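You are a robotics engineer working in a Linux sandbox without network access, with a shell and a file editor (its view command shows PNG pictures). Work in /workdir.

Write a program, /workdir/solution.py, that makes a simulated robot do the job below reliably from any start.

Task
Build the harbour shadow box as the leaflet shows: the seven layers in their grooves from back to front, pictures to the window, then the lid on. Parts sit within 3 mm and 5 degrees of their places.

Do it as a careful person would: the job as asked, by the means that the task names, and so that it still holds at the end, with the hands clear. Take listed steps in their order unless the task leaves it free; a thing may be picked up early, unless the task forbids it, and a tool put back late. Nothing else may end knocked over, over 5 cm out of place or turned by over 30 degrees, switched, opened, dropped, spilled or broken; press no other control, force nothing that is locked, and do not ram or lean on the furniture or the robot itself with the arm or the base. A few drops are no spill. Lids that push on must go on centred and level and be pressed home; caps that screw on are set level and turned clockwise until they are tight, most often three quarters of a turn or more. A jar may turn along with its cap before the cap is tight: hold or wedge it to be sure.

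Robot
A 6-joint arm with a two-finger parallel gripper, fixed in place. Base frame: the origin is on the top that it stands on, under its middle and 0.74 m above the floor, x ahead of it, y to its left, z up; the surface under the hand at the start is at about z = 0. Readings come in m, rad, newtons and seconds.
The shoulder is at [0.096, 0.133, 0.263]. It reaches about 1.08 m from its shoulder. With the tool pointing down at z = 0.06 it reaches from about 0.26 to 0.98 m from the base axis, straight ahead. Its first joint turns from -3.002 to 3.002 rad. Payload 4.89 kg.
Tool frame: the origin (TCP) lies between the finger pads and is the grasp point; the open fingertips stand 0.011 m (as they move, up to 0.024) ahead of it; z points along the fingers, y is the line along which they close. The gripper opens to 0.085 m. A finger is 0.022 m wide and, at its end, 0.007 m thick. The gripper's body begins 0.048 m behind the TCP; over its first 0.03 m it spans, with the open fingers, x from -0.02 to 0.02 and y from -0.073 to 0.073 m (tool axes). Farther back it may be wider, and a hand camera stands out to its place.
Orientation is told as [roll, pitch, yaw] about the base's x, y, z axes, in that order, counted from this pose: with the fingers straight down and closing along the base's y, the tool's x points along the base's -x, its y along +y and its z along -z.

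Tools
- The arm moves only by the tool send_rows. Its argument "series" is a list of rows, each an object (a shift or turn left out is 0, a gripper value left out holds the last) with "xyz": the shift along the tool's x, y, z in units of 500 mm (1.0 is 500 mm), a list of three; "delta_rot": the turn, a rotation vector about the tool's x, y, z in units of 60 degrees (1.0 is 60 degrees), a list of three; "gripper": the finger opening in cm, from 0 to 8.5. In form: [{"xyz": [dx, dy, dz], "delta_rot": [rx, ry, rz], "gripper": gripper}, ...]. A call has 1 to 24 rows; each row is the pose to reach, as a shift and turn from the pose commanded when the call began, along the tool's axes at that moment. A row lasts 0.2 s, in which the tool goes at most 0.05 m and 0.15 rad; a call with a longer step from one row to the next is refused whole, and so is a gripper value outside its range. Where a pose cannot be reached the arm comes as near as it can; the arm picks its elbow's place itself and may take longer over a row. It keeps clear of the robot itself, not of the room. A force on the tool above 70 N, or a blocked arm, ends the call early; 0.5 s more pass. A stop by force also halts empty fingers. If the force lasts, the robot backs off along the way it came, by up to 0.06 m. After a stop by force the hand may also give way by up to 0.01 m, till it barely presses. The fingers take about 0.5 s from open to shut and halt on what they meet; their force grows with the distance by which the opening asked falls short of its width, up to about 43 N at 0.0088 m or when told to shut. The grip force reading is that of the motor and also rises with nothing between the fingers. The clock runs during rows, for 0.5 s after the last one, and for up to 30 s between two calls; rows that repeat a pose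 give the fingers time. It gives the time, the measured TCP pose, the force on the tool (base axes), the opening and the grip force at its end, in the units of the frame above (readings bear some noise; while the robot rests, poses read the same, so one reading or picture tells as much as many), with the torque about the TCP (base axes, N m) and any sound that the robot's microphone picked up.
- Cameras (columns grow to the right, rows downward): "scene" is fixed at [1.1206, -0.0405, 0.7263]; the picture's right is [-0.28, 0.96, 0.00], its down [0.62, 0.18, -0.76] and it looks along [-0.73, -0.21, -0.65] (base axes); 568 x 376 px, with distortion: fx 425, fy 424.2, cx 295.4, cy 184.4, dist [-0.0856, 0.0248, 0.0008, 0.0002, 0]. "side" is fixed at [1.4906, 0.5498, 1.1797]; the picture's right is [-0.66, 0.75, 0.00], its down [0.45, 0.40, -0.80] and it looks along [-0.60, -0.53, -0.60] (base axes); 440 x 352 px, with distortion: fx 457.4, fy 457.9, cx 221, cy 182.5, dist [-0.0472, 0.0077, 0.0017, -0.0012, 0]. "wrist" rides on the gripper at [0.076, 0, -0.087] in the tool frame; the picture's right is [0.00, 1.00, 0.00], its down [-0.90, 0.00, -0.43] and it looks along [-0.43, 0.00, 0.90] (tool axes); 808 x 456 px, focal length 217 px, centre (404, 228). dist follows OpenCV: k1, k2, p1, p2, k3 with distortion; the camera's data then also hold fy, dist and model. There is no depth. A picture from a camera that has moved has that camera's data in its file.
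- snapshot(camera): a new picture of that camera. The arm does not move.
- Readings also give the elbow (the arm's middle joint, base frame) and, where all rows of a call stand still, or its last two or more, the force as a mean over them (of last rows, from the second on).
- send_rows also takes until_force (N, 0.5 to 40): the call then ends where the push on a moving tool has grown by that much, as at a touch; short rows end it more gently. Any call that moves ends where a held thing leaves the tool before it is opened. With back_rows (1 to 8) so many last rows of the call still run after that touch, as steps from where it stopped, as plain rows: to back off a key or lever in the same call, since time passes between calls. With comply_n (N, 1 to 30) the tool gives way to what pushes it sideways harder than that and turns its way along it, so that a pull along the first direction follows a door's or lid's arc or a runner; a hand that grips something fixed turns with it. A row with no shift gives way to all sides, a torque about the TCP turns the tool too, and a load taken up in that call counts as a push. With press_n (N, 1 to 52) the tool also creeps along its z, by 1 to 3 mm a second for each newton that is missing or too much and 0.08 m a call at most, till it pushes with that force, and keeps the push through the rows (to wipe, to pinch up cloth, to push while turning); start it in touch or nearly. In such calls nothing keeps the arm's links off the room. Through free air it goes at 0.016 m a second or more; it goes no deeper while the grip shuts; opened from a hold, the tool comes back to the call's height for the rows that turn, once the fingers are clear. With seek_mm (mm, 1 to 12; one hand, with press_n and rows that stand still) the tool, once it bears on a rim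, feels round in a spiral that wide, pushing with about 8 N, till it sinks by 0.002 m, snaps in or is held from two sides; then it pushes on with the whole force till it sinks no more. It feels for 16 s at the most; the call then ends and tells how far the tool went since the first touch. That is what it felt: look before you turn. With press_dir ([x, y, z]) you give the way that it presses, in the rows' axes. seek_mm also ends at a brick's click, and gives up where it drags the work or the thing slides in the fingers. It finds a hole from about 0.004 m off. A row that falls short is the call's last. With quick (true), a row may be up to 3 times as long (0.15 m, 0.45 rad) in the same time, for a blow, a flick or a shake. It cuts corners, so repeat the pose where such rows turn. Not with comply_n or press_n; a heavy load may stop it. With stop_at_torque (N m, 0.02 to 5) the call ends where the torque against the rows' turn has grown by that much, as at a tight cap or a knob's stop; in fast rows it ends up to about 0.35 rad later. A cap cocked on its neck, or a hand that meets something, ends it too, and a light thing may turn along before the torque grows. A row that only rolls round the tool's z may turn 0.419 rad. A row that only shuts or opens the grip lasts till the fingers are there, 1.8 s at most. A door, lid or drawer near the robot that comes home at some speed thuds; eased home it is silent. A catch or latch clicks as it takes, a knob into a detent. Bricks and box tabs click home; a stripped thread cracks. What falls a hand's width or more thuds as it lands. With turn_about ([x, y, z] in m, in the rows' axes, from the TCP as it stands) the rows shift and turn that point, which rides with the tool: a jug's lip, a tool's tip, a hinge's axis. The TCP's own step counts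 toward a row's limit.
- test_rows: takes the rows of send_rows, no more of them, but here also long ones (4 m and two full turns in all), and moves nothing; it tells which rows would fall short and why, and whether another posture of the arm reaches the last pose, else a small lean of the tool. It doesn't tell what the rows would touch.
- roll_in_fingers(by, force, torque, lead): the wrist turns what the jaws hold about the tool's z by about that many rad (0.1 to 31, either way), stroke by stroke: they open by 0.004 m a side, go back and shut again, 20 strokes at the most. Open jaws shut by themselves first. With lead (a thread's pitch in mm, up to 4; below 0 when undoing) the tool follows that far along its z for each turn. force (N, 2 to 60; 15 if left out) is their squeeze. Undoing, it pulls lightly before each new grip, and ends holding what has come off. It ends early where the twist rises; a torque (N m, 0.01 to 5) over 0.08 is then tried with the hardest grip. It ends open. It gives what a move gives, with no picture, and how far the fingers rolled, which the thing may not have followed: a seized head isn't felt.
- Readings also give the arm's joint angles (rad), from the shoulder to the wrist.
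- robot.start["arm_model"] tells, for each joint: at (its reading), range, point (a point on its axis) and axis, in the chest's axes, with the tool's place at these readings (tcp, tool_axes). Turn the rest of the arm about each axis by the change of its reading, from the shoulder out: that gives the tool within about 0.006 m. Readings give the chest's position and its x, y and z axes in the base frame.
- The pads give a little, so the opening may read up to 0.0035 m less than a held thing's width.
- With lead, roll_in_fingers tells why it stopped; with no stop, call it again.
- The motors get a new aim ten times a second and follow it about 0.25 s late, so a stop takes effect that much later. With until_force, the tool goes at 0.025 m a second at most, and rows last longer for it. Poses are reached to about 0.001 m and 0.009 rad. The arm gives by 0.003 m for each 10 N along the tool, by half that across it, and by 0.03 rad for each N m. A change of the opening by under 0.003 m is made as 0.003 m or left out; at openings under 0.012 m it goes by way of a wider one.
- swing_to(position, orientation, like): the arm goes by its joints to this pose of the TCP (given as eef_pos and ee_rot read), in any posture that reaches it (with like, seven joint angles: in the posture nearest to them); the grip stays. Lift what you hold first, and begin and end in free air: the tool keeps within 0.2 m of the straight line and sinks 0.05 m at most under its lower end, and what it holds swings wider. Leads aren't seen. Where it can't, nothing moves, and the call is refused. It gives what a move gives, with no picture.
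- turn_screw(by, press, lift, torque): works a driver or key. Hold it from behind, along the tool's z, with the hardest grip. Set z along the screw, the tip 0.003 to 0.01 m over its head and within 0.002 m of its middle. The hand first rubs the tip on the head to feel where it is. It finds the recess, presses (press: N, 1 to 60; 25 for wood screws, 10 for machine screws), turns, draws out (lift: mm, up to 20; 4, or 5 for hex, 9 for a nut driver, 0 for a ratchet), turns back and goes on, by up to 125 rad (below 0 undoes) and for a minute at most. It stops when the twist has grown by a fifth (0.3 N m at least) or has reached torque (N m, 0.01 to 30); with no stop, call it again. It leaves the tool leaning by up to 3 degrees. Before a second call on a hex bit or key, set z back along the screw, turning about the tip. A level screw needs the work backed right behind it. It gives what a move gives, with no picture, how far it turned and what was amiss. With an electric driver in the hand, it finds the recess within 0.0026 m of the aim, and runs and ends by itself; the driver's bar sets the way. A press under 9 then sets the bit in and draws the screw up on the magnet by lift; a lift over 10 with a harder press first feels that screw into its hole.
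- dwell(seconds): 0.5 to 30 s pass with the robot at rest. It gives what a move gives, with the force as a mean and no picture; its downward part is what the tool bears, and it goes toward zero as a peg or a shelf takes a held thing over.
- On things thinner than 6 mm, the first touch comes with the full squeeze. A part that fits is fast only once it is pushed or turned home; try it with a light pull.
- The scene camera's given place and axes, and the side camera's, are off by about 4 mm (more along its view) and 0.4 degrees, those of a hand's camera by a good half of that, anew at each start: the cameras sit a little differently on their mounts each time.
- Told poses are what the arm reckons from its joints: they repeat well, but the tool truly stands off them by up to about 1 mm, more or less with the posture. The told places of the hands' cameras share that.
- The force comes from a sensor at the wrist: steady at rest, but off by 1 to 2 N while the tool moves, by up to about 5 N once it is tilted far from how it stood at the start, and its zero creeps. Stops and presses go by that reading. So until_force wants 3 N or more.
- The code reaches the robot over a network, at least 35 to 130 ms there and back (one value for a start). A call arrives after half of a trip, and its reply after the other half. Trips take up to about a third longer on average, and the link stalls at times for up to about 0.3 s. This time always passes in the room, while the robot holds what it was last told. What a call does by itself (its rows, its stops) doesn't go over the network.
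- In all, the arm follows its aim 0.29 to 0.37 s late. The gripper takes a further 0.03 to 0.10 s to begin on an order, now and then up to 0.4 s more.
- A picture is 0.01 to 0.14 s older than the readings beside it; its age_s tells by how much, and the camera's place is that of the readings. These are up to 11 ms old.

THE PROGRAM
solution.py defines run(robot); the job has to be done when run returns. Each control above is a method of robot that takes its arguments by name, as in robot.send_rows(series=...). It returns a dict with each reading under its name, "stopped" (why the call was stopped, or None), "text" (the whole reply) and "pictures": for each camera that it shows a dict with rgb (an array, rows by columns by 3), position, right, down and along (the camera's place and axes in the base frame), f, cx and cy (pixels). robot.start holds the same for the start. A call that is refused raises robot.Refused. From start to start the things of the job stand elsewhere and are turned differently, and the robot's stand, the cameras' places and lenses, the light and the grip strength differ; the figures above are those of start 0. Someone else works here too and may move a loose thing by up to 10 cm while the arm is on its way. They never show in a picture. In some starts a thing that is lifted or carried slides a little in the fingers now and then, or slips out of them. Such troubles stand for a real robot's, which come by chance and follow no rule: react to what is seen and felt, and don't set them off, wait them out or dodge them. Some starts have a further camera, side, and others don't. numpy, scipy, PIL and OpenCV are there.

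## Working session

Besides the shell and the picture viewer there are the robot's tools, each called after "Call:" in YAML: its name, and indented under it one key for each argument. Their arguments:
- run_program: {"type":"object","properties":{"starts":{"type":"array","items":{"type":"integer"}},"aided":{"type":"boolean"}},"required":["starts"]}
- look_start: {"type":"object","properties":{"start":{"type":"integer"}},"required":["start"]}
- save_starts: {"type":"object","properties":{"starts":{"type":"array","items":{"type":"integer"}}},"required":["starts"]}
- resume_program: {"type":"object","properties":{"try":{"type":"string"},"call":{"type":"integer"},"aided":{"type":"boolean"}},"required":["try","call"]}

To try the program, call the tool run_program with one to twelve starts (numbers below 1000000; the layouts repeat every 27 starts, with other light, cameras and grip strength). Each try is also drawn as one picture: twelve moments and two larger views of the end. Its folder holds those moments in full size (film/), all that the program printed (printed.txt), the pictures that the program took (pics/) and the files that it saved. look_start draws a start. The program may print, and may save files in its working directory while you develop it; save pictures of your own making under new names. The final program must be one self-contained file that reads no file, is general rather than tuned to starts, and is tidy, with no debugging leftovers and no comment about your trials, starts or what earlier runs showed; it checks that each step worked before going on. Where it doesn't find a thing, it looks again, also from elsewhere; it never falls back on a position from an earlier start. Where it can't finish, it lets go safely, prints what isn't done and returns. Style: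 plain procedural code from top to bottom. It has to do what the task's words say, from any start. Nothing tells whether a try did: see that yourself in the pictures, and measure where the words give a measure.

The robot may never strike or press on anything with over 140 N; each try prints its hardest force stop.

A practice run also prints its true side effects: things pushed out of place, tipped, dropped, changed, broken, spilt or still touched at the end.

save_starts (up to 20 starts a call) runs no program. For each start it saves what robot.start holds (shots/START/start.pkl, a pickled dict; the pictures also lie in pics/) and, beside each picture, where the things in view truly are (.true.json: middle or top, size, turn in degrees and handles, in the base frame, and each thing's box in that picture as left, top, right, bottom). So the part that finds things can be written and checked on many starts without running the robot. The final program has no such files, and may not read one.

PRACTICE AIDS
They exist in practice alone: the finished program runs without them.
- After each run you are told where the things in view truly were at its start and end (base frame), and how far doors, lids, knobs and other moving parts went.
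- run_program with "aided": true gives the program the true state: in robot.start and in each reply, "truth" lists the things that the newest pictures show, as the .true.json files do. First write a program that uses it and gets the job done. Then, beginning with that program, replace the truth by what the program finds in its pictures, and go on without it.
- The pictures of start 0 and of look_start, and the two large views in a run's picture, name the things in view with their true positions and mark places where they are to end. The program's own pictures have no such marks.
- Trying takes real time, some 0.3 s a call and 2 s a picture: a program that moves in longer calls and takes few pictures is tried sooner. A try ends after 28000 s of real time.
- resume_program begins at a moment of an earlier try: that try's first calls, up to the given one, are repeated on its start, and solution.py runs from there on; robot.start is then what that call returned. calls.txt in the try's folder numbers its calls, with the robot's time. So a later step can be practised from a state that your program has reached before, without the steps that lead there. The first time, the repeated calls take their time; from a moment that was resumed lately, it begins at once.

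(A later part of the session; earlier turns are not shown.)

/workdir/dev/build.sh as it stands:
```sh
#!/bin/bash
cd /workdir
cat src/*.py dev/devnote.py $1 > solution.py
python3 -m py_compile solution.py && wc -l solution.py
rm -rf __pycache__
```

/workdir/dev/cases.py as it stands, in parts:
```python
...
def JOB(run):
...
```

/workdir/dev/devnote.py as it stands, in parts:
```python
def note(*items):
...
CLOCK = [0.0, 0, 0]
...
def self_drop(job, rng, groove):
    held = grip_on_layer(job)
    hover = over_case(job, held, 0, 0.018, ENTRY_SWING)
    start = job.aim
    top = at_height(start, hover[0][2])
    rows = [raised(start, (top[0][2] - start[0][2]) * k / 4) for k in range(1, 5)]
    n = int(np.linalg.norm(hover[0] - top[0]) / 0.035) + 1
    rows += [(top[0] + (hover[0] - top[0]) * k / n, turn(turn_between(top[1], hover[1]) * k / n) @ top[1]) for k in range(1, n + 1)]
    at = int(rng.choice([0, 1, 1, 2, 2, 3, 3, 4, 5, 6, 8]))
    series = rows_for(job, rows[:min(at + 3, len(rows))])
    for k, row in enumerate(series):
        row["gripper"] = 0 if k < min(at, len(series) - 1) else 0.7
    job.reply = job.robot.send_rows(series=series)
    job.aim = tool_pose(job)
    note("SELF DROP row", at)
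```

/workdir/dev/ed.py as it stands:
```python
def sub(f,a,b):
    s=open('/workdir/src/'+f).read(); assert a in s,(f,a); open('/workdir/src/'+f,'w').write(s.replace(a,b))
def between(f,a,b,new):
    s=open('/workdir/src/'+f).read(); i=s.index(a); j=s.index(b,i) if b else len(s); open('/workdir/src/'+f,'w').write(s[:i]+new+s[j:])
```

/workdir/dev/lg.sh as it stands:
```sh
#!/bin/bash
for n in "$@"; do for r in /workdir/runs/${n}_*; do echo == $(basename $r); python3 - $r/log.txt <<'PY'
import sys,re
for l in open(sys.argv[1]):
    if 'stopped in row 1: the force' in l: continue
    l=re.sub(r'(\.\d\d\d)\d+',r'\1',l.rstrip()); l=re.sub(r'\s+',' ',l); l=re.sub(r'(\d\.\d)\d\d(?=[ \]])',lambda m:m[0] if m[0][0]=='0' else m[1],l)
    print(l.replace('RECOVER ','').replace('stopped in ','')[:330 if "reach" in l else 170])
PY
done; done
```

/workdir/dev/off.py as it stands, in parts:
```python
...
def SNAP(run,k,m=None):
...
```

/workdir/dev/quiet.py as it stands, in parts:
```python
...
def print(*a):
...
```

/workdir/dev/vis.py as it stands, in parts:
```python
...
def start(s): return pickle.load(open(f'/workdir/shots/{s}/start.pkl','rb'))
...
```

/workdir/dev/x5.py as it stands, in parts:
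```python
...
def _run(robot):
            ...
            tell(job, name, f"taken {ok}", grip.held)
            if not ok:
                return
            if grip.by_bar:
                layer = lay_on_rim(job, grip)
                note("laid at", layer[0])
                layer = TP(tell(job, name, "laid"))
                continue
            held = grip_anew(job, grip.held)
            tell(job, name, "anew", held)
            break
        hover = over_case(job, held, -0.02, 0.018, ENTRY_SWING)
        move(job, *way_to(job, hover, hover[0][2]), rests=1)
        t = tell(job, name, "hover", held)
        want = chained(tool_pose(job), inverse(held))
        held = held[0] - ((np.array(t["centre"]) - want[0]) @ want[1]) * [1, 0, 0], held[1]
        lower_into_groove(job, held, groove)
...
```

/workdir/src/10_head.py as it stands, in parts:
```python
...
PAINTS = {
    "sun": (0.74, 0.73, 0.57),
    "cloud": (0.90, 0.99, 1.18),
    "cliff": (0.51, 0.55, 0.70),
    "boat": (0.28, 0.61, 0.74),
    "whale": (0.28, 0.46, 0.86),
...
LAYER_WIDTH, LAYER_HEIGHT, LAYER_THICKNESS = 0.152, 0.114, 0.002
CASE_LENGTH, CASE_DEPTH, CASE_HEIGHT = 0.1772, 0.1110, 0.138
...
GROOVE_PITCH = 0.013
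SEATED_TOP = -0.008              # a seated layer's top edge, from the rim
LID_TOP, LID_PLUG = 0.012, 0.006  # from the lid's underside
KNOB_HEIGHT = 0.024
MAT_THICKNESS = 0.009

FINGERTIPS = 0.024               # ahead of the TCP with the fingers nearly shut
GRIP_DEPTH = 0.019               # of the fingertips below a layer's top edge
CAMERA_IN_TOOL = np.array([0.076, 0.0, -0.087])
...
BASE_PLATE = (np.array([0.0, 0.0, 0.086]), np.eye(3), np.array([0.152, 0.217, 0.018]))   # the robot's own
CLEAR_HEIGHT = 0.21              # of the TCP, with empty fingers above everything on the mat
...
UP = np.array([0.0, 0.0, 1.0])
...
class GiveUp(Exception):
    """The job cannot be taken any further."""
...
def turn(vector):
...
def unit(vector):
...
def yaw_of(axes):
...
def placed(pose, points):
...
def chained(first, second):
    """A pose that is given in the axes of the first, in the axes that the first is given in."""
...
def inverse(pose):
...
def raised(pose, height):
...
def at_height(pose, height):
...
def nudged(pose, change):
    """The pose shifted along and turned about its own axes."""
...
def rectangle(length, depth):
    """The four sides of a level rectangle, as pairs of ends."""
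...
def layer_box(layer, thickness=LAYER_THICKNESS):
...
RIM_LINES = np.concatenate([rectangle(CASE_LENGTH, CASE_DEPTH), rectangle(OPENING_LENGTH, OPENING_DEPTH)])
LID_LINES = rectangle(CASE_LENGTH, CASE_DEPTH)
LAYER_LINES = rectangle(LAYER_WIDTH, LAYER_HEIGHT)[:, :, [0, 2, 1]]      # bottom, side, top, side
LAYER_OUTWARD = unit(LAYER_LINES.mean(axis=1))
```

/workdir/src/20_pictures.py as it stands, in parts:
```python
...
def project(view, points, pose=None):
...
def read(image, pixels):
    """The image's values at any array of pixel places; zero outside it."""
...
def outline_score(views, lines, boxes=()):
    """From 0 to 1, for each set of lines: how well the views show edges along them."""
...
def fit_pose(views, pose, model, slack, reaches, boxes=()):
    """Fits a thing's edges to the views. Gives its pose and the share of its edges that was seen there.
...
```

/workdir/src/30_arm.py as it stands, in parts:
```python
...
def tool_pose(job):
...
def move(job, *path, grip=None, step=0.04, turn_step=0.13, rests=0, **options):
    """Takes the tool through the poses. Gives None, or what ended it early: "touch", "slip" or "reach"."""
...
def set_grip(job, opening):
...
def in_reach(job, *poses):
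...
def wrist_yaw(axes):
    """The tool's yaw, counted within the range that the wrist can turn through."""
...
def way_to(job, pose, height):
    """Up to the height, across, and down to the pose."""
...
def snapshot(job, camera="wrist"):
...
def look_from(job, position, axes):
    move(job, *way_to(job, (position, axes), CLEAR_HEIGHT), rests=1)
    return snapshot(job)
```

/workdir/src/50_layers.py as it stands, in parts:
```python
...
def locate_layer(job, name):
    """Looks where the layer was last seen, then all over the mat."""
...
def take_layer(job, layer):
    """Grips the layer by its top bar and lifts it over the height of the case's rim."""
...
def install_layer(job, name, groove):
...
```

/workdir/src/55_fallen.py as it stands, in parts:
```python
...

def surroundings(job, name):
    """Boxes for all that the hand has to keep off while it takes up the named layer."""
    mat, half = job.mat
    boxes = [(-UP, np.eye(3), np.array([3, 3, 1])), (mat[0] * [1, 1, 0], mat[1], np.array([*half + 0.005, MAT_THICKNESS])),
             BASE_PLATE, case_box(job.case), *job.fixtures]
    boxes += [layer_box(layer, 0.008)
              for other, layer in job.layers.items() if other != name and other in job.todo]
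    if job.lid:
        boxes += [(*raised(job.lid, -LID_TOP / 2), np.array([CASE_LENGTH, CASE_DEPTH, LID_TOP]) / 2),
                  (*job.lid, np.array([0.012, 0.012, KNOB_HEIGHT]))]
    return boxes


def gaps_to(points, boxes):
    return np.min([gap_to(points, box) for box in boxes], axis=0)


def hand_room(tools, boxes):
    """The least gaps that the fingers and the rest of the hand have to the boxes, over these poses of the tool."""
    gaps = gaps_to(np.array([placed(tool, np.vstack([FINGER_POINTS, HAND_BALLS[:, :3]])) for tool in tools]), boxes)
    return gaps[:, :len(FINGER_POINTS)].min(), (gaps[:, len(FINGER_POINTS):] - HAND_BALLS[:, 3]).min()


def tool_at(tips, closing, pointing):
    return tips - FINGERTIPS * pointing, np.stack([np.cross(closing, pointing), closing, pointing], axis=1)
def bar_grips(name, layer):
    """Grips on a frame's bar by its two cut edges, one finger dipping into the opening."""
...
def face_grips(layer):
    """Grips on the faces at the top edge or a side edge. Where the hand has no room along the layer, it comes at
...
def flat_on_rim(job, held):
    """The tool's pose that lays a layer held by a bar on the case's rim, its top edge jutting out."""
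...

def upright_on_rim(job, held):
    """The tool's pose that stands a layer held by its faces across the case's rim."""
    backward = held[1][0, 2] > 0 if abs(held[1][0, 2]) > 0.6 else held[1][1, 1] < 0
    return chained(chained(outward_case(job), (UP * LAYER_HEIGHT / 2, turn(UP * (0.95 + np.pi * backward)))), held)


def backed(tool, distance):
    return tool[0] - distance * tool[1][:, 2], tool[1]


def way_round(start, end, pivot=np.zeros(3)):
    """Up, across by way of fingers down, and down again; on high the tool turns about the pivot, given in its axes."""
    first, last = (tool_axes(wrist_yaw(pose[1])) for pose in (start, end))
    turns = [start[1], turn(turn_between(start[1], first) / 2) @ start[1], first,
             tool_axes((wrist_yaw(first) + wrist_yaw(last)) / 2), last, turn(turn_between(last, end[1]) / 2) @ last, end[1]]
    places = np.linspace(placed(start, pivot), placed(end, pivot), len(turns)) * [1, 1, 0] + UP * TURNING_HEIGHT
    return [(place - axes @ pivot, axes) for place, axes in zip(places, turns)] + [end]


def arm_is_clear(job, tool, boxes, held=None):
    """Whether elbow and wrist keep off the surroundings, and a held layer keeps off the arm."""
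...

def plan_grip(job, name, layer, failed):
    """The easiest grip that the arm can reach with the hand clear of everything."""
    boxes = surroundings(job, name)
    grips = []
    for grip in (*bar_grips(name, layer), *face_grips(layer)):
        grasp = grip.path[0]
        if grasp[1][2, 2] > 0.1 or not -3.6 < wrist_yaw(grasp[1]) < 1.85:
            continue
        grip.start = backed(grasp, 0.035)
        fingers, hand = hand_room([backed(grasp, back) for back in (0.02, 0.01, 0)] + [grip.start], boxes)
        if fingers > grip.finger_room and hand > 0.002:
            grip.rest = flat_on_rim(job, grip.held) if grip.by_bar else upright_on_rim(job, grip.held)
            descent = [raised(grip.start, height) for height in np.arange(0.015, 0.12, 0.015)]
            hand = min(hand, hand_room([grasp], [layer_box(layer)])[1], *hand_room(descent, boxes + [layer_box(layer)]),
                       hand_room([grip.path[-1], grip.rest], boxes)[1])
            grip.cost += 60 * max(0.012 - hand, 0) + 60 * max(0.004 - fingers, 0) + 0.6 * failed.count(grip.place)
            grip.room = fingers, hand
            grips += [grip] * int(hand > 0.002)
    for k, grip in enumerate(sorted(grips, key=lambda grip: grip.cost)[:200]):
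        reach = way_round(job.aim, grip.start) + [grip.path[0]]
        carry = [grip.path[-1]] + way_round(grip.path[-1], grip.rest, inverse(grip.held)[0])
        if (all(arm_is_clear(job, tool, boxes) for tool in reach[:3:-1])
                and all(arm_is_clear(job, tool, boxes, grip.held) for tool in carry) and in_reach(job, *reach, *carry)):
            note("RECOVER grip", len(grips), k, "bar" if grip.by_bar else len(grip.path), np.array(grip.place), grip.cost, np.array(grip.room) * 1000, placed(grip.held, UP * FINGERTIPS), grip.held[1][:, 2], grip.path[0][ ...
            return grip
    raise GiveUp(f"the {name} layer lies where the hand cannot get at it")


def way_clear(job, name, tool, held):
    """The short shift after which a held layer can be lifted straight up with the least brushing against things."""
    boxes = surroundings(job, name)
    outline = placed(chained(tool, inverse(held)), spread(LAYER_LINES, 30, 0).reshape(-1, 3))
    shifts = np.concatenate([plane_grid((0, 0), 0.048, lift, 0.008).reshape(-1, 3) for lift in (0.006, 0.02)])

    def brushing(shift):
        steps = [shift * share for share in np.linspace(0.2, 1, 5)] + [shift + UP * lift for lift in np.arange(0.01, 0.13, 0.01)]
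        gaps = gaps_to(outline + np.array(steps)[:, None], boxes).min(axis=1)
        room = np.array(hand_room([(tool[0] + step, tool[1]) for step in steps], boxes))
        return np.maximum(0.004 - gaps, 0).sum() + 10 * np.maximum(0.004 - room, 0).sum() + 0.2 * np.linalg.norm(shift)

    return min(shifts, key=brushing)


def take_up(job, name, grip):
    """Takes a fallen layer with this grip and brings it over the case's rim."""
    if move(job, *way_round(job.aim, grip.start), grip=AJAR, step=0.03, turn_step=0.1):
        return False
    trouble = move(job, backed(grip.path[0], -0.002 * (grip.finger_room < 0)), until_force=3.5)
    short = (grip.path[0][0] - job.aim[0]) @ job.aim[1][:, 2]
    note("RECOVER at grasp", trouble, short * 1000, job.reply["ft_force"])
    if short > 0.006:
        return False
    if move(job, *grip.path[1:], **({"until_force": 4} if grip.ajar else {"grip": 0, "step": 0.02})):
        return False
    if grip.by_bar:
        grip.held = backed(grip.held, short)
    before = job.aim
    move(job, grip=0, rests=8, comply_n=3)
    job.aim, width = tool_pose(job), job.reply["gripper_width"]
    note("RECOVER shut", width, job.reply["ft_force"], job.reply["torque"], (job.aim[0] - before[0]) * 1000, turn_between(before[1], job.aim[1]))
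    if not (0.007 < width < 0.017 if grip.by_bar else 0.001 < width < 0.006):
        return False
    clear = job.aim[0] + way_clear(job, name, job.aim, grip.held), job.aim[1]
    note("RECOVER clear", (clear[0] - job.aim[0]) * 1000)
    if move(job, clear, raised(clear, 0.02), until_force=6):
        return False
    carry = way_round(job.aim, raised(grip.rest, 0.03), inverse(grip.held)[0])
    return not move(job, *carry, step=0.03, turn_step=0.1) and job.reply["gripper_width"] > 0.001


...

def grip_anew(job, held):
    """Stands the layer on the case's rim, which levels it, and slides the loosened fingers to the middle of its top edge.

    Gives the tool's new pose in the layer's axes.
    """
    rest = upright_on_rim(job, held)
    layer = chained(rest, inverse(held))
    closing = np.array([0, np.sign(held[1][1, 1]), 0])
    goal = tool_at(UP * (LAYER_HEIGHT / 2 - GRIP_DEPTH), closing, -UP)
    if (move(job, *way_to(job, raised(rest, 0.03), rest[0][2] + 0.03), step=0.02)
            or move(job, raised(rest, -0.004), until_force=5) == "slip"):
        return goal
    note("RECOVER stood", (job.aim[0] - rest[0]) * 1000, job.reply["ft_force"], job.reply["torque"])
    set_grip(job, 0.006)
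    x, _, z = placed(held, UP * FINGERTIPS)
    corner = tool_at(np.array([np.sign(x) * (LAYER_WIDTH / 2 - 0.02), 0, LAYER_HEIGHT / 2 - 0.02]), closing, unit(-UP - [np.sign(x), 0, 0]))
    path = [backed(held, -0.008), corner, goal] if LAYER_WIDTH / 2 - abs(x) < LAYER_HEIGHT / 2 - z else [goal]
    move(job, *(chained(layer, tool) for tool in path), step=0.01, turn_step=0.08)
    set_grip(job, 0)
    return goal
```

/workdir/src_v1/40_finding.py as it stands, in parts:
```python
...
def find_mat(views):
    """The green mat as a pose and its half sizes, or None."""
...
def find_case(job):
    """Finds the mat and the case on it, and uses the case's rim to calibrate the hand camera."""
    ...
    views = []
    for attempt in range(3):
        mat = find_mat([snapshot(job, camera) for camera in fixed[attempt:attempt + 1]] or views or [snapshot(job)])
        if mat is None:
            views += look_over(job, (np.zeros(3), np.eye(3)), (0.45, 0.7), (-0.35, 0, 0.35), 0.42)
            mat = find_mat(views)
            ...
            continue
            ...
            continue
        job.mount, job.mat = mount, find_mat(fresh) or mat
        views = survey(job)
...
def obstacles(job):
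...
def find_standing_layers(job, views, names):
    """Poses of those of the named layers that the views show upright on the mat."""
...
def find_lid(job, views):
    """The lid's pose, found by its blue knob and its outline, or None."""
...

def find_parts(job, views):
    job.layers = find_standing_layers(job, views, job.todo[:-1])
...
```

```bash
cd /workdir; cat > /tmp/e.py <<'EOF'
exec(open('/workdir/dev/ed.py').read())
between('55_fallen.py','def upright_on_rim','def backed','''def upright_on_rim(job, held):
    """The tool's poses that stand a layer held by its faces across the case's rim, the handiest first."""
    poses = [chained(chained(job.case, (UP * LAYER_HEIGHT / 2, turn(UP * swing))), held)
             for swing in (0.95, -0.95, np.pi + 0.95, np.pi - 0.95)]
    return sorted(poses, key=lambda pose: abs(wrist_yaw(pose[1]) - 0.2))


def walk_to_top(held):
    """The tool's way, in a layer's axes, from a grip on its faces to the middle of its top edge."""
    closing = np.array([0, np.sign(held[1][1, 1]), 0])
    x, _, z = placed(held, UP * FINGERTIPS)
    corner = np.array([np.sign(x) * (LAYER_WIDTH / 2 - 0.02), 0, LAYER_HEIGHT / 2 - 0.02])
    path = [backed(held, -0.008), tool_at(corner, closing, unit(-UP - [np.sign(x), 0, 0])),
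            tool_at(UP * (LAYER_HEIGHT / 2 - GRIP_DEPTH), closing, -UP)]
    return path if LAYER_WIDTH / 2 - abs(x) < LAYER_HEIGHT / 2 - z else path[2:]


''')
between('55_fallen.py','def plan_grip','def way_clear','''def can_carry(job, grip, boxes):
    """Whether the arm can take a layer with this grip, bring it to its rest on the rim and go on from there."""
    reach = way_round(job.aim, grip.start) + [grip.path[0]]
    carry = [grip.path[-1]] + way_round(grip.path[-1], grip.rest, inverse(grip.held)[0])
    onward = [nudged(grip.rest, np.array([0, 0, 0, 0, 0, roll])) for roll in (0.2, -0.2)]
    if not grip.by_bar:
        onward += [chained(chained(grip.rest, inverse(grip.held)), tool) for tool in walk_to_top(grip.held)]
    return (hand_room(onward, boxes)[1] > 0.003 and all(arm_is_clear(job, tool, boxes) for tool in reach[:3:-1])
            and all(arm_is_clear(job, tool, boxes, grip.held) for tool in carry[::-1]) and in_reach(job, *reach, *carry, *onward))


def plan_grip(job, name, layer, failed):
    """The easiest grip that the arm can reach with the hand clear of everything."""
    boxes = surroundings(job, name)
    grips = []
    for grip in (*bar_grips(name, layer), *face_grips(layer)):
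        grasp = grip.path[0]
        if grasp[1][2, 2] > 0.1 or not -3.6 < wrist_yaw(grasp[1]) < 1.85:
            continue
        grip.start = backed(grasp, 0.035)
        fingers, hand = hand_room([backed(grasp, back) for back in (0.02, 0.01, 0)] + [grip.start], boxes)
        if fingers > grip.finger_room and hand > 0.002:
            descent = [raised(grip.start, height) for height in np.arange(0.015, 0.12, 0.015)]
            hand = min(hand, hand_room([grasp], [layer_box(layer)])[1], *hand_room(descent, boxes + [layer_box(layer)]),
                       hand_room(grip.path[-1:], boxes)[1])
            grip.cost += 60 * max(0.012 - hand, 0) + 60 * max(0.004 - fingers, 0) + 0.6 * failed.count(grip.place)
            grip.room = fingers, hand
            grips += [grip] * int(hand > 0.002)
    for k, grip in enumerate(sorted(grips, key=lambda grip: grip.cost)[:200]):
        for grip.rest in [flat_on_rim(job, grip.held)] if grip.by_bar else upright_on_rim(job, grip.held):
            if can_carry(job, grip, boxes):
                note("RECOVER grip", len(grips), k, "bar" if grip.by_bar else len(grip.path), np.array(grip.place), grip.cost, np.array(grip.room) * 1000, placed(grip.held, UP * FINGERTIPS), grip.held[1][:, 2], grip.path[0][1][:, 2], wrist_yaw(grip.path[0][1]), wrist_yaw(grip.rest[1]))
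                return grip
    raise GiveUp(f"the {name} layer lies where the hand cannot get at it")


''')
between('55_fallen.py','def grip_anew',None,'''def grip_anew(job, held, rest):
    """Stands the layer on the case's rim, which levels it, and slides the loosened fingers to the middle of its top edge.

    Gives the tool's new pose in the layer's axes.
    """
    walk = walk_to_top(held)
    if (move(job, *way_to(job, raised(rest, 0.03), rest[0][2] + 0.03), step=0.02) != "slip"
            and move(job, raised(rest, -0.004), until_force=5) != "slip"):
        note("RECOVER stood", (job.aim[0] - rest[0]) * 1000, job.reply["ft_force"], job.reply["torque"])
        set_grip(job, 0.006)
        move(job, *(chained(chained(rest, inverse(held)), tool) for tool in walk), step=0.01, turn_step=0.08)
        set_grip(job, 0)
    return walk[-1]
''')
sub('55_fallen.py','backed(grip.path[0], -0.002 * (grip.finger_room < 0))','backed(grip.path[0], -0.005 * (grip.finger_room < 0))')
s=open('/workdir/dev/x5.py').read()
s=s.replace("grip_anew(job, grip.held)","grip_anew(job, grip.held, grip.rest)")
open('/workdir/dev/x5.py','w').write(s)
EOF
python3 /tmp/e.py; dev/build.sh dev/x5.py; sed -i 's/\[:400\])/[:130])/' dev/devnote.py;  dev/build.sh dev/x5.py; python3 - <<'EOF'
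import sys; sys.path.insert(0,'/workdir/dev')
import vis
print(vis.start(0)['arm_model']['range'])
EOF
```

```text
1433 solution.py
1433 solution.py
[[-2.96706, 2.96706], [-1.65806, 1.95477], [0.0, 0.0], [0.03491, 2.86234], [-1.15192, 4.76475], [-2.96706, 2.96706], [-3.05433, 3.05433]]
```

Call:
resume_program:
  try: "015_start9"
  call: 66
  aided: true

```text
start 9: the program ran to its end; ended at 270 s after 92 calls; force stops 0; side effects: none; picture: runs/033_start9/film.png
truly, at the start (base frame, m): sun layer middle [0.254, -0.426, 0.066], turned -180.0 degrees; cloud layer middle [0.704, -0.261, 0.066], turned -180.0 degrees; cliff layer middle [0.704, -0.421, 0.066], turned -180.0 degrees; boat layer middle [0.254, -0.301, 0.066], turned -180.0 degrees; whale layer middle [0.704, -0.181, 0.066], turned -180.0 degrees; surf layer middle [0.254, -0.364, 0.066], turned -180.0 degrees; kelp layer middle [0.704, -0.341, 0.066], turned -180.0 degrees; shadow box lid middle [0.254, -0.2, 0.027], turned -180.0 degrees; shadow box leaflet middle [0.465, -0.569, 0.133], turned -178.0 degrees; shadow box case middle [0.479, -0.255, 0.078], turned -180.0 degrees
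truly, at the end (base frame, m): sun layer middle [0.479, -0.293, 0.082], turned -180.0 degrees; cloud layer middle [0.479, -0.28, 0.082], turned 180.0 degrees; cliff layer middle [0.704, -0.421, 0.066], turned -180.0 degrees; boat layer middle [0.254, -0.301, 0.066], turned -180.0 degrees; whale layer middle [0.704, -0.181, 0.066], turned -180.0 degrees; surf layer middle [0.254, -0.36, 0.066], turned -180.0 degrees; kelp layer middle [0.704, -0.341, 0.066], turned -180.0 degrees; shadow box lid middle [0.254, -0.2, 0.027], turned -180.0 degrees; shadow box case middle [0.479, -0.255, 0.078], turned -180.0 degrees; shadow box project board middle [0.479, -0.295, 0.013], turned -180.0 degrees; shadow box leaflet middle [0.465, -0.569, 0.133], turned -178.0 degrees
```

Call:
resume_program:
  try: "015_start6"
  call: 66
  aided: true

```text
start 6: the program ran to its end; ended at 187 s after 52 calls; force stops 0; side effects: none; picture: runs/034_start6/film.png
truly, at the start (base frame, m): sun layer middle [0.205, -0.376, 0.066], turned -180.0 degrees; cloud layer middle [0.655, -0.211, 0.066], turned -180.0 degrees; cliff layer middle [0.655, -0.371, 0.066], turned -180.0 degrees; boat layer middle [0.205, -0.251, 0.066], turned -180.0 degrees; whale layer middle [0.655, -0.132, 0.066], turned 180.0 degrees; surf layer middle [0.205, -0.314, 0.066], turned -180.0 degrees; kelp layer middle [0.655, -0.292, 0.066], turned -180.0 degrees; shadow box lid middle [0.205, -0.15, 0.027], turned -180.0 degrees; shadow box case middle [0.43, -0.205, 0.078], turned -180.0 degrees; shadow box project board middle [0.43, -0.245, 0.013], turned -180.0 degrees; shadow box leaflet middle [0.477, -0.514, 0.133], turned -180.0 degrees
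truly, at the end (base frame, m): sun layer middle [0.43, -0.244, 0.082], turned 180.0 degrees; cloud layer middle [0.733, -0.141, 0.065], turned 21.0 degrees; cliff layer middle [0.655, -0.372, 0.066], turned 180.0 degrees; boat layer middle [0.205, -0.251, 0.066], turned 180.0 degrees; whale layer middle [0.655, -0.128, 0.066], turned 180.0 degrees; surf layer middle [0.205, -0.311, 0.066], turned 180.0 degrees; kelp layer middle [0.655, -0.292, 0.066], turned 180.0 degrees; shadow box lid middle [0.205, -0.15, 0.027], turned 180.0 degrees; cotton cloth middle [0.969, -0.198, 0.019], its own corners [[1.081, -0.27, 0.015], [1.045, -0.173, 0.001], [1.037, -0.064, 0.001], [0.863, -0.244, 0.001]], 31% lying open; shadow box case middle [0.43, -0.205, 0.078], turned 180.0 degrees; shadow box project board middle [0.43, -0.245, 0.013], turned 180.0 degrees; shadow box leaflet middle [0.477, -0.514, 0.133], turned -180.0 degrees
```

```bash
cd /workdir; dev/lg.sh 033 034 | grep -v "hover\|at grasp None 0.0\|TEST"; grep -c TEST runs/03[34]*/log.txt
```

```text
== 033_start9
[106|21|2] grip 13 10 4 1 3.6 [1.3 7.9] [ 0.066 0. -0.030] [-1. 0. 0.] [-0.642 0. -0.766 ] -1.5 0.95
[128|26|2] shut 0.002 [1.8 3.4 0.4] [-0.35 0.22 0.31] [-0.121 0.266 -0.154] [ 0.001 -0.000 -0.002]
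[128|26|2] clear [ 0. -24. 6.]
[145|32|4] TRUE taken True ([0.477, -0.255, 0.232], -126.0, 90, [0.175, 0.289])
[145|32|4] off [-2.0 0.912 -1.0]
[148|34|4] stood [-0.751 0.192 1.58 ] [4.3 1. 0. ] [-0.19 0.07 -0.36]
[156|39|6] TRUE anew ([0.477, -0.258, 0.204], -125.0, 90, [0.147, 0.261])
[156|39|6] off [-4.4 0.002 0.312]
[159|42|8] off [-4.4 0.228 -0.023]
[168|46|8] lowered None [ 0.484 -0.293 0.172] [ 0.2 -0.1 0.2] [-0.01 0.03 0.04]
[171|49|8] grip 13 0 bar [0.070 0.010] 1.1 [ 9.9 12.2] [ 0.070 -0.003 0.011] [ 0. -0.961 0.275] [ 0. -0.275 -0.961] 1.5 -2.151
[186|53|8] shut 0.01 [ 0.9 -0.7 0.2] [ 0.09 0.09 -0.03] [-0.1 0.322 0.197] [0.000 0.002 0.001]
[186|53|8] clear [ 0. 16. 20.]
[203|59|10] TRUE taken True ([0.504, -0.22, 0.176], -33.0, 0, [0.175, 0.178])
[203|59|10] off [-0.332 -0.606 0.304]
[205|60|10] laid touch [-0.281 0.263 -0.002] [-0.5 -0.5 1. ] [ 0.08 -0.03 0.01]
[210|63|10] laid at [ 0.504 -0.220 0.147]
[210|65|12] TRUE laid ([0.504, -0.221, 0.148], -34.0, 0, [0.147, 0.149])
[210|66|12] grip 1493 0 1 2 0.1 [ 7.4 21.0 ] [0. 0. 0.043] [ 0. 0. -1.] [-0.559 -0.829 0. ] -0.593 0.95
[229|70|12] shut 0.002 [4.7 1.4 1.5] [-0.29 0.04 -0.37] [-0.365 0.354 -0.2 ] [-0.005 0.001 0.005]
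[229|70|12] clear [0. 0. 6.]
[242|75|14] TRUE taken True ([0.479, -0.254, 0.233], 54.0, 90, [0.176, 0.29])
[242|75|14] off [-0.544 0.064 -0.100]
[246|77|14] stood [ 1.1 -0.6 0.4] [0.1 0.3 1.4] [-0.03 0.03 0. ]
[250|82|16] TRUE anew ([0.479, -0.254, 0.204], 54.0, 89, [0.147, 0.261])
[250|82|16] off [-0.365 0.033 0.295]
[258|86|18] off [0.006 0.412 0. ]
[267|90|18] lowered None [ 0.479 -0.280 0.166] [ 0.7 -2.3 0.5] [-0.01 -0.05 0.03]
== 034_start6
[104|18|2] grip 13 10 4 1 3.8 [1.3 5.8] [ 0.066 0. -0.030] [-1. 0. 0.] [-0.642 0.011 -0.766 ] -1.5 0.95
[124|23|2] shut 0.002 [2. 1.7 0.2] [-0.17 0.2 0.21] [-0.072 0.327 -0.784] [ 0. 0.000 -0.003]
[124|23|2] clear [ -8. -40. 20.]
[143|29|4] TRUE taken True ([0.429, -0.203, 0.234], -126.0, 90, [0.176, 0.291])
[143|29|4] off [ 0.557 -0.113 -0.583]
[146|31|4] stood [-0.651 0.592 1.48 ] [1.9 5.8 5.5] [ 0.48 -0.54 0.25]
[154|36|6] TRUE anew ([0.429, -0.206, 0.204], -126.0, 90, [0.147, 0.261])
[154|36|6] off [-1.5 0.311 1.0 ]
[156|39|8] off [-1.3 0.339 0.804]
[165|43|8] lowered None [ 0.431 -0.243 0.172] [ 0.4 -0.3 -0.2] [0. 0.04 0. ]
[168|46|8] grip 1269 0 1 2 0.05 [ 3.1 14.2] [0. 0. 0.043] [ 0. 0. -1.] [-0.084 0.208 -0.974] -2.7 0.95
[187|50|8] shut 0.0 [ 0.4 -0.8 -0.8] [0.14 0.04 0.02] [ 0.254 0.374 -0.082] [ 0.002 0.000 -0.003]
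[187|52|10] TRUE taken False ([0.733, -0.141, 0.065], 21.0, 103, [0.009, 0.12])
[187|52|10] off [0.425 0.369 0.138]
runs/033_start9/log.txt:17
runs/034_start6/log.txt:14
```

```bash
cd /workdir; cat > dev/t27.py <<'EOF'
exec(open('/workdir/dev/cases.py').read())
for run in sorted(glob.glob('/workdir/runs/014_*')):
    job=JOB(run); k=job.k
    fixed=SNAP(run,1); fresh=[SNAP(run,j) for j in range(k-16,k-8)]
    out=[]
    for vs in ([fixed],fresh,fresh[:4],fresh+[fixed],job.first):
        m=find_mat(vs); out.append(None if m is None else np.round(np.r_[(m[0][0]-job.case[0])[:2]+[0,.04],m[1]]*1000).astype(int))
    print(run[-3:],k,*out)
EOF
python3 dev/t27.py
```

```text
123 18 [ 83  10 233 155] [-50   0 375 155] [ 58   0 287 155] [ -7   0 332 155] [  0   0 325 155]
124 18 [-35  -4 360 155] [-45   1 370 155] [ -2   1 327 155] [  0   1 325 155] [  0   1 325 155]
125 18 [  3   0 327 155] [-50  -1 375 155] [  5   0 315 155] [  0   0 325 155] [  0  -1 325 155]
126 18 [ 86  -3 235 152] [-47   0 372 155] [ 53   0 272 155] [  1   0 325 155] [  1   0 325 155]
127 18 [ 90   7 230 152] [-45  -1 370 155] [ 55  -1 270 155] [  0  -1 325 155] [ -2   0 322 155]
128 27 [  0  -5 325 155] [-58   0 382 155] [ 57   0 267 155] [  0   0 325 155] [  0   0 325 155]
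129 18 [ 98  12 227 157] [ -2   0 427 155] [ 63   0 272 155] [  6   0 330 155] [  1   0 325 155]
130 18 [-22  12 347 152] [-52   0 377 155] [ -2   0 322 155] [  1   0 325 155] [  1   0 325 155]
131 18 [ 99   0 230 155] [-23   0 347 155] [ 59   0 265 155] [ -1   0 325 155] [ -1   0 325 155]
132 18 [ 90   0 235 155] [-49   0 380 155] [ 58   0 273 155] [-77   0 402 155] [ -2   0 327 155]
```

```bash
cd /workdir; cat > dev/t28.py <<'EOF'
exec(open('/workdir/dev/cases.py').read())
LEAFLET_LINES = rectangle(0.42, 0.297)
def find_leaflet(job, views):
    mat, half = job.mat
    guesses = [chained(chained(mat, (np.array([x, side * (half[1] + gap), -0.002]), turn(UP * np.pi * (side < 0)) @ turn([np.radians(60), 0, 0]))), (np.array([0, 0.1485, 0]), np.eye(3)))
               for side in (1, -1) for x in np.arange(-0.12, 0.12, 0.004) for gap in np.arange(0.01, 0.04, 0.004)]
    sc = outline_score(views, np.array([placed(pose, LEAFLET_LINES) for pose in guesses]), obstacles(job))
    guess = guesses[sc.argmax()]
    return guess, sc.max(), fit_pose(views, guess, lambda pose, eye: (LEAFLET_LINES, LEAFLET_LINES), [0.01] * 3 + [0.03] * 3, (6, 3, 1.5), obstacles(job))
ims=[]
for run in sorted(glob.glob('/workdir/runs/015_*')):
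    job=JOB(run); t=time.time()
    g,s,(p,share)=find_leaflet(job,job.first)
    print(run[-1:],np.round(g[0]*1000),round(s,2),np.round(p[0]*1000),round(share,2),np.degrees(np.arccos(p[1][2,2])).round(1),np.degrees(yaw_of(p[1])).round(1),round(time.time()-t,1))
    if len(ims)<2:
        v=job.first[3+2*len(ims)]; im=v.rgb[:,:,::-1].copy()
        for a,b in project(v,placed(p,LEAFLET_LINES)): cv2.line(im,tuple(map(int,a)),tuple(map(int,b)),(0,0,255),1)
        ims.append(cv2.resize(im,None,fx=.7,fy=.7,interpolation=cv2.INTER_AREA))
cv2.imwrite('/workdir/v/a.png',np.hstack(ims))
EOF
python3 dev/t28.py
```

```text
0 [ 526. -550.  136.] 0.66 [ 527. -550.  137.] 0.85 59.3 178.9 0.3
1 [ 460. -546.  136.] 0.64 [ 460. -544.  138.] 0.92 59.4 -179.7 0.2
2 [ 446. -508.  136.] 0.63 [ 445. -506.  137.] 0.88 59.2 -179.9 0.3
3 [ 476. -546.  136.] 0.65 [ 476. -545.  137.] 0.91 59.1 179.0 0.2
4 [ 448. -558.  136.] 0.67 [ 446. -556.  137.] 0.89 59.1 -179.8 0.2
5 [ 424. -500.  136.] 0.56 [ 423. -499.  135.] 0.91 59.1 178.1 0.2
6 [ 478. -496.  136.] 0.63 [ 477. -494.  137.] 0.91 59.2 -179.3 0.2
7 [ 484. -550.  136.] 0.55 [ 487. -550.  137.] 0.91 59.1 178.4 0.2
8 [ 528. -546.  136.] 0.65 [ 528. -544.  137.] 0.82 59.0 -179.4 0.2
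9 [ 464. -550.  136.] 0.64 [ 465. -548.  137.] 0.89 59.0 -178.5 0.2
```

View /workdir/v/a.png

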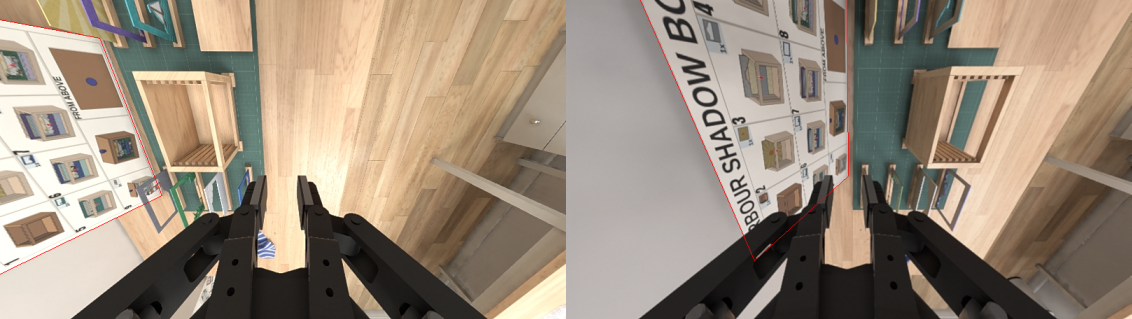

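```bash
cd /workdir; cat > /tmp/e.py <<'EOF'
exec(open('/workdir/dev/ed.py').read())
sub('10_head.py','''MAT_THICKNESS = 0.009
''','''MAT_THICKNESS = 0.009
STAND_SIZE = np.array([0.166, 0.016, 0.016])
LEAFLET_WIDTH, LEAFLET_HEIGHT, LEAFLET_SLOPE = 0.42, 0.297, 1.04
''')
sub('10_head.py','''LAYER_LINES = rect''','''LEAFLET_LINES = rectangle(LEAFLET_WIDTH, LEAFLET_HEIGHT)
LAYER_LINES = rect''')
sub('30_arm.py','''    move(job, *way_to(job, (position, axes), CLEAR_HEIGHT), rests=1)
    return snapshot(job)
''','''    move(job, *way_to(job, (position, axes), CLEAR_HEIGHT), rests=1)
    return SimpleNamespace(**vars(snapshot(job)), tool=(position, axes))
''')
sub('40_finding.py','''        mat = find_mat([snapshot(job, camera) for camera in fixed[attempt:attempt + 1]] or views or [snapshot(job)])
''','''        overview = [snapshot(job, camera) for camera in fixed[attempt:attempt + 1]] or views or [snapshot(job)]
        mat = find_mat(overview)
''')
sub('40_finding.py','find_mat(fresh) or mat','find_mat(fresh + overview) or mat')
between('40_finding.py','def find_parts',None,'''def find_leaflet(job, views):
    """The pose of the sheet that leans beside the mat."""
    mat, half = job.mat
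    feet = [chained(mat, (np.array([x, side * (half[1] + gap), 0]), turn(UP * np.pi * (side < 0)) @ turn([LEAFLET_SLOPE, 0, 0])))
            for side in (1, -1) for x in np.arange(-0.15, 0.15, 0.004) for gap in np.arange(0.004, 0.06, 0.004)]
    guesses = [(placed(foot, [0, LEAFLET_HEIGHT / 2, 0]), foot[1]) for foot in feet]
    scores = outline_score(views, np.array([placed(guess, LEAFLET_LINES) for guess in guesses]), obstacles(job))
    return fit_pose(views, guesses[scores.argmax()], lambda pose, eye: (LEAFLET_LINES, LEAFLET_LINES),
                    [0.01, 0.01, 0.01, 0.03, 0.03, 0.03], (6, 3, 1.5), obstacles(job))[0]


def find_parts(job, views):
    """Finds the other things, and keeps the views to tell later what has changed."""
    job.layers = find_standing_layers(job, views, job.todo[:-1])
    job.homes = dict(job.layers)
    job.lid = find_lid(job, views)
    job.leaflet = find_leaflet(job, views)
    note("leaflet", job.leaflet[0], yaw_of(job.leaflet[1]))
    job.first_views = [SimpleNamespace(**{**vars(view), "slopes": None}) for view in views]
''')
between('55_fallen.py','def surroundings','def gaps_to','''def surroundings(job, name):
    """Boxes for all that the hand has to keep off while it takes up the named layer."""
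    mat, half = job.mat
    wall = placed(job.leaflet, [0, LEAFLET_HEIGHT / 2, 0]), turn(UP * yaw_of(job.leaflet[1]))
    boxes = [BASE_PLATE, (-UP, np.eye(3), np.array([3, 3, 1])), (*at_height(mat, 0), np.array([*half + 0.005, MAT_THICKNESS])),
             (*raised(job.case, -CASE_HEIGHT), np.array([CASE_LENGTH / 2 + 0.008, CASE_DEPTH / 2 + 0.008, 0.008])),
             (placed(job.leaflet, -0.1 * UP), job.leaflet[1], np.array([LEAFLET_WIDTH / 2, LEAFLET_HEIGHT / 2, 0.1])),
             (placed(wall, [0, 0.52, 0]), wall[1], np.array([3, 0.5, 3]))]
    for outer, inner in zip(RIM_LINES[:4], RIM_LINES[4:]):
        corners = np.vstack([outer, inner - UP * CASE_HEIGHT])
        boxes.append((placed(job.case, (corners.max(0) + corners.min(0)) / 2), job.case[1], np.ptp(corners, axis=0) / 2))
    for groove, other in enumerate(PAINTS):
        if other not in job.todo:
            boxes.append(layer_box(chained(job.case, (np.array([0, (groove - 3) * GROOVE_PITCH, SEATED_TOP - LAYER_HEIGHT / 2]), np.eye(3)))))
        elif other != name and other in job.layers:
            boxes.append(layer_box(job.layers[other], 0.008))
    boxes += [(at_height(home, MAT_THICKNESS + STAND_SIZE[2] / 2)[0], turn(UP * yaw_of(home[1])), STAND_SIZE / 2) for home in job.homes.values()]
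    if job.lid:
        boxes += [(*raised(job.lid, -LID_TOP / 2), np.array([CASE_LENGTH, CASE_DEPTH, LID_TOP]) / 2),
                  (*job.lid, np.array([0.012, 0.012, KNOB_HEIGHT]))]
    return boxes


''')
sub('50_layers.py','''            grip_anew(job, held)
''','''            held = grip_anew(job, held, upright_on_rim(job, held)[0])
''')
EOF
python3 /tmp/e.py; cat > dev/x7.py <<'EOF'


def collect(job, names):
    import pickle
    k0 = CLOCK[2]
    set_grip(job, 0.025)
    views = [look_from(job, *old.tool) for old in job.first_views]
    T = {}
    for cam in ("scene", "wrist"):
        for t in job.robot.snapshot(camera=cam)["truth"]:
            T[t["name"].replace(" layer", "").replace("shadow box ", "")] = t
    keep = {k: v for k, v in vars(job).items() if k not in ("robot", "reply")}
    pickle.dump((keep, [SimpleNamespace(**{**vars(v), "slopes": None}) for v in views], {n: T.get(n) for n in names}), open(f"case_{CLOCK[1]}.pkl", "wb"))
    for n in names:
        t = T.get(n)
        note("TRUE", n, t and (t["centre"], t["yaw"], t["tilt"], t["foot_top_z"]))


def _run(robot):
    job = SimpleNamespace(robot=robot, reply=robot.start, mount=np.zeros(6), taken_from=None, searches=0, todo=[*PAINTS, "lid"])
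    job.aim = tool_pose(job)
    rng = np.random.default_rng(int(robot.start["pictures"]["scene"]["rgb"].sum()))
    set_grip(job, 0.025)
    find_parts(job, find_case(job))
    k = int(rng.integers(0, 6))
    dropped = []
    for groove, name in enumerate(PAINTS):
        if groove < k:
            try:
                install_layer(job, name, groove)
            except GiveUp:
                collect(job, [name])
                return
            job.todo.remove(name)
        elif not dropped or abs(job.homes[name][0][0] - job.homes[dropped[0]][0][0]) > 0.2:
            if take_layer(job, locate_layer(job, name)):
                self_drop(job, rng, groove)
            move(job, at_height(job.aim, 0.3))
            dropped.append(name)
            collect(job, dropped)
            if len(dropped) == 2:
                return
EOF
sed -i 's/\[0, 1, 1, 2, 2, 3, 3, 4, 5, 6, 8\]/[1, 2, 2, 3, 3, 4, 4, 5, 6, 7, 8, 9, 10]/' dev/devnote.py; dev/build.sh dev/x7.py
```

```text
1438 solution.py
```

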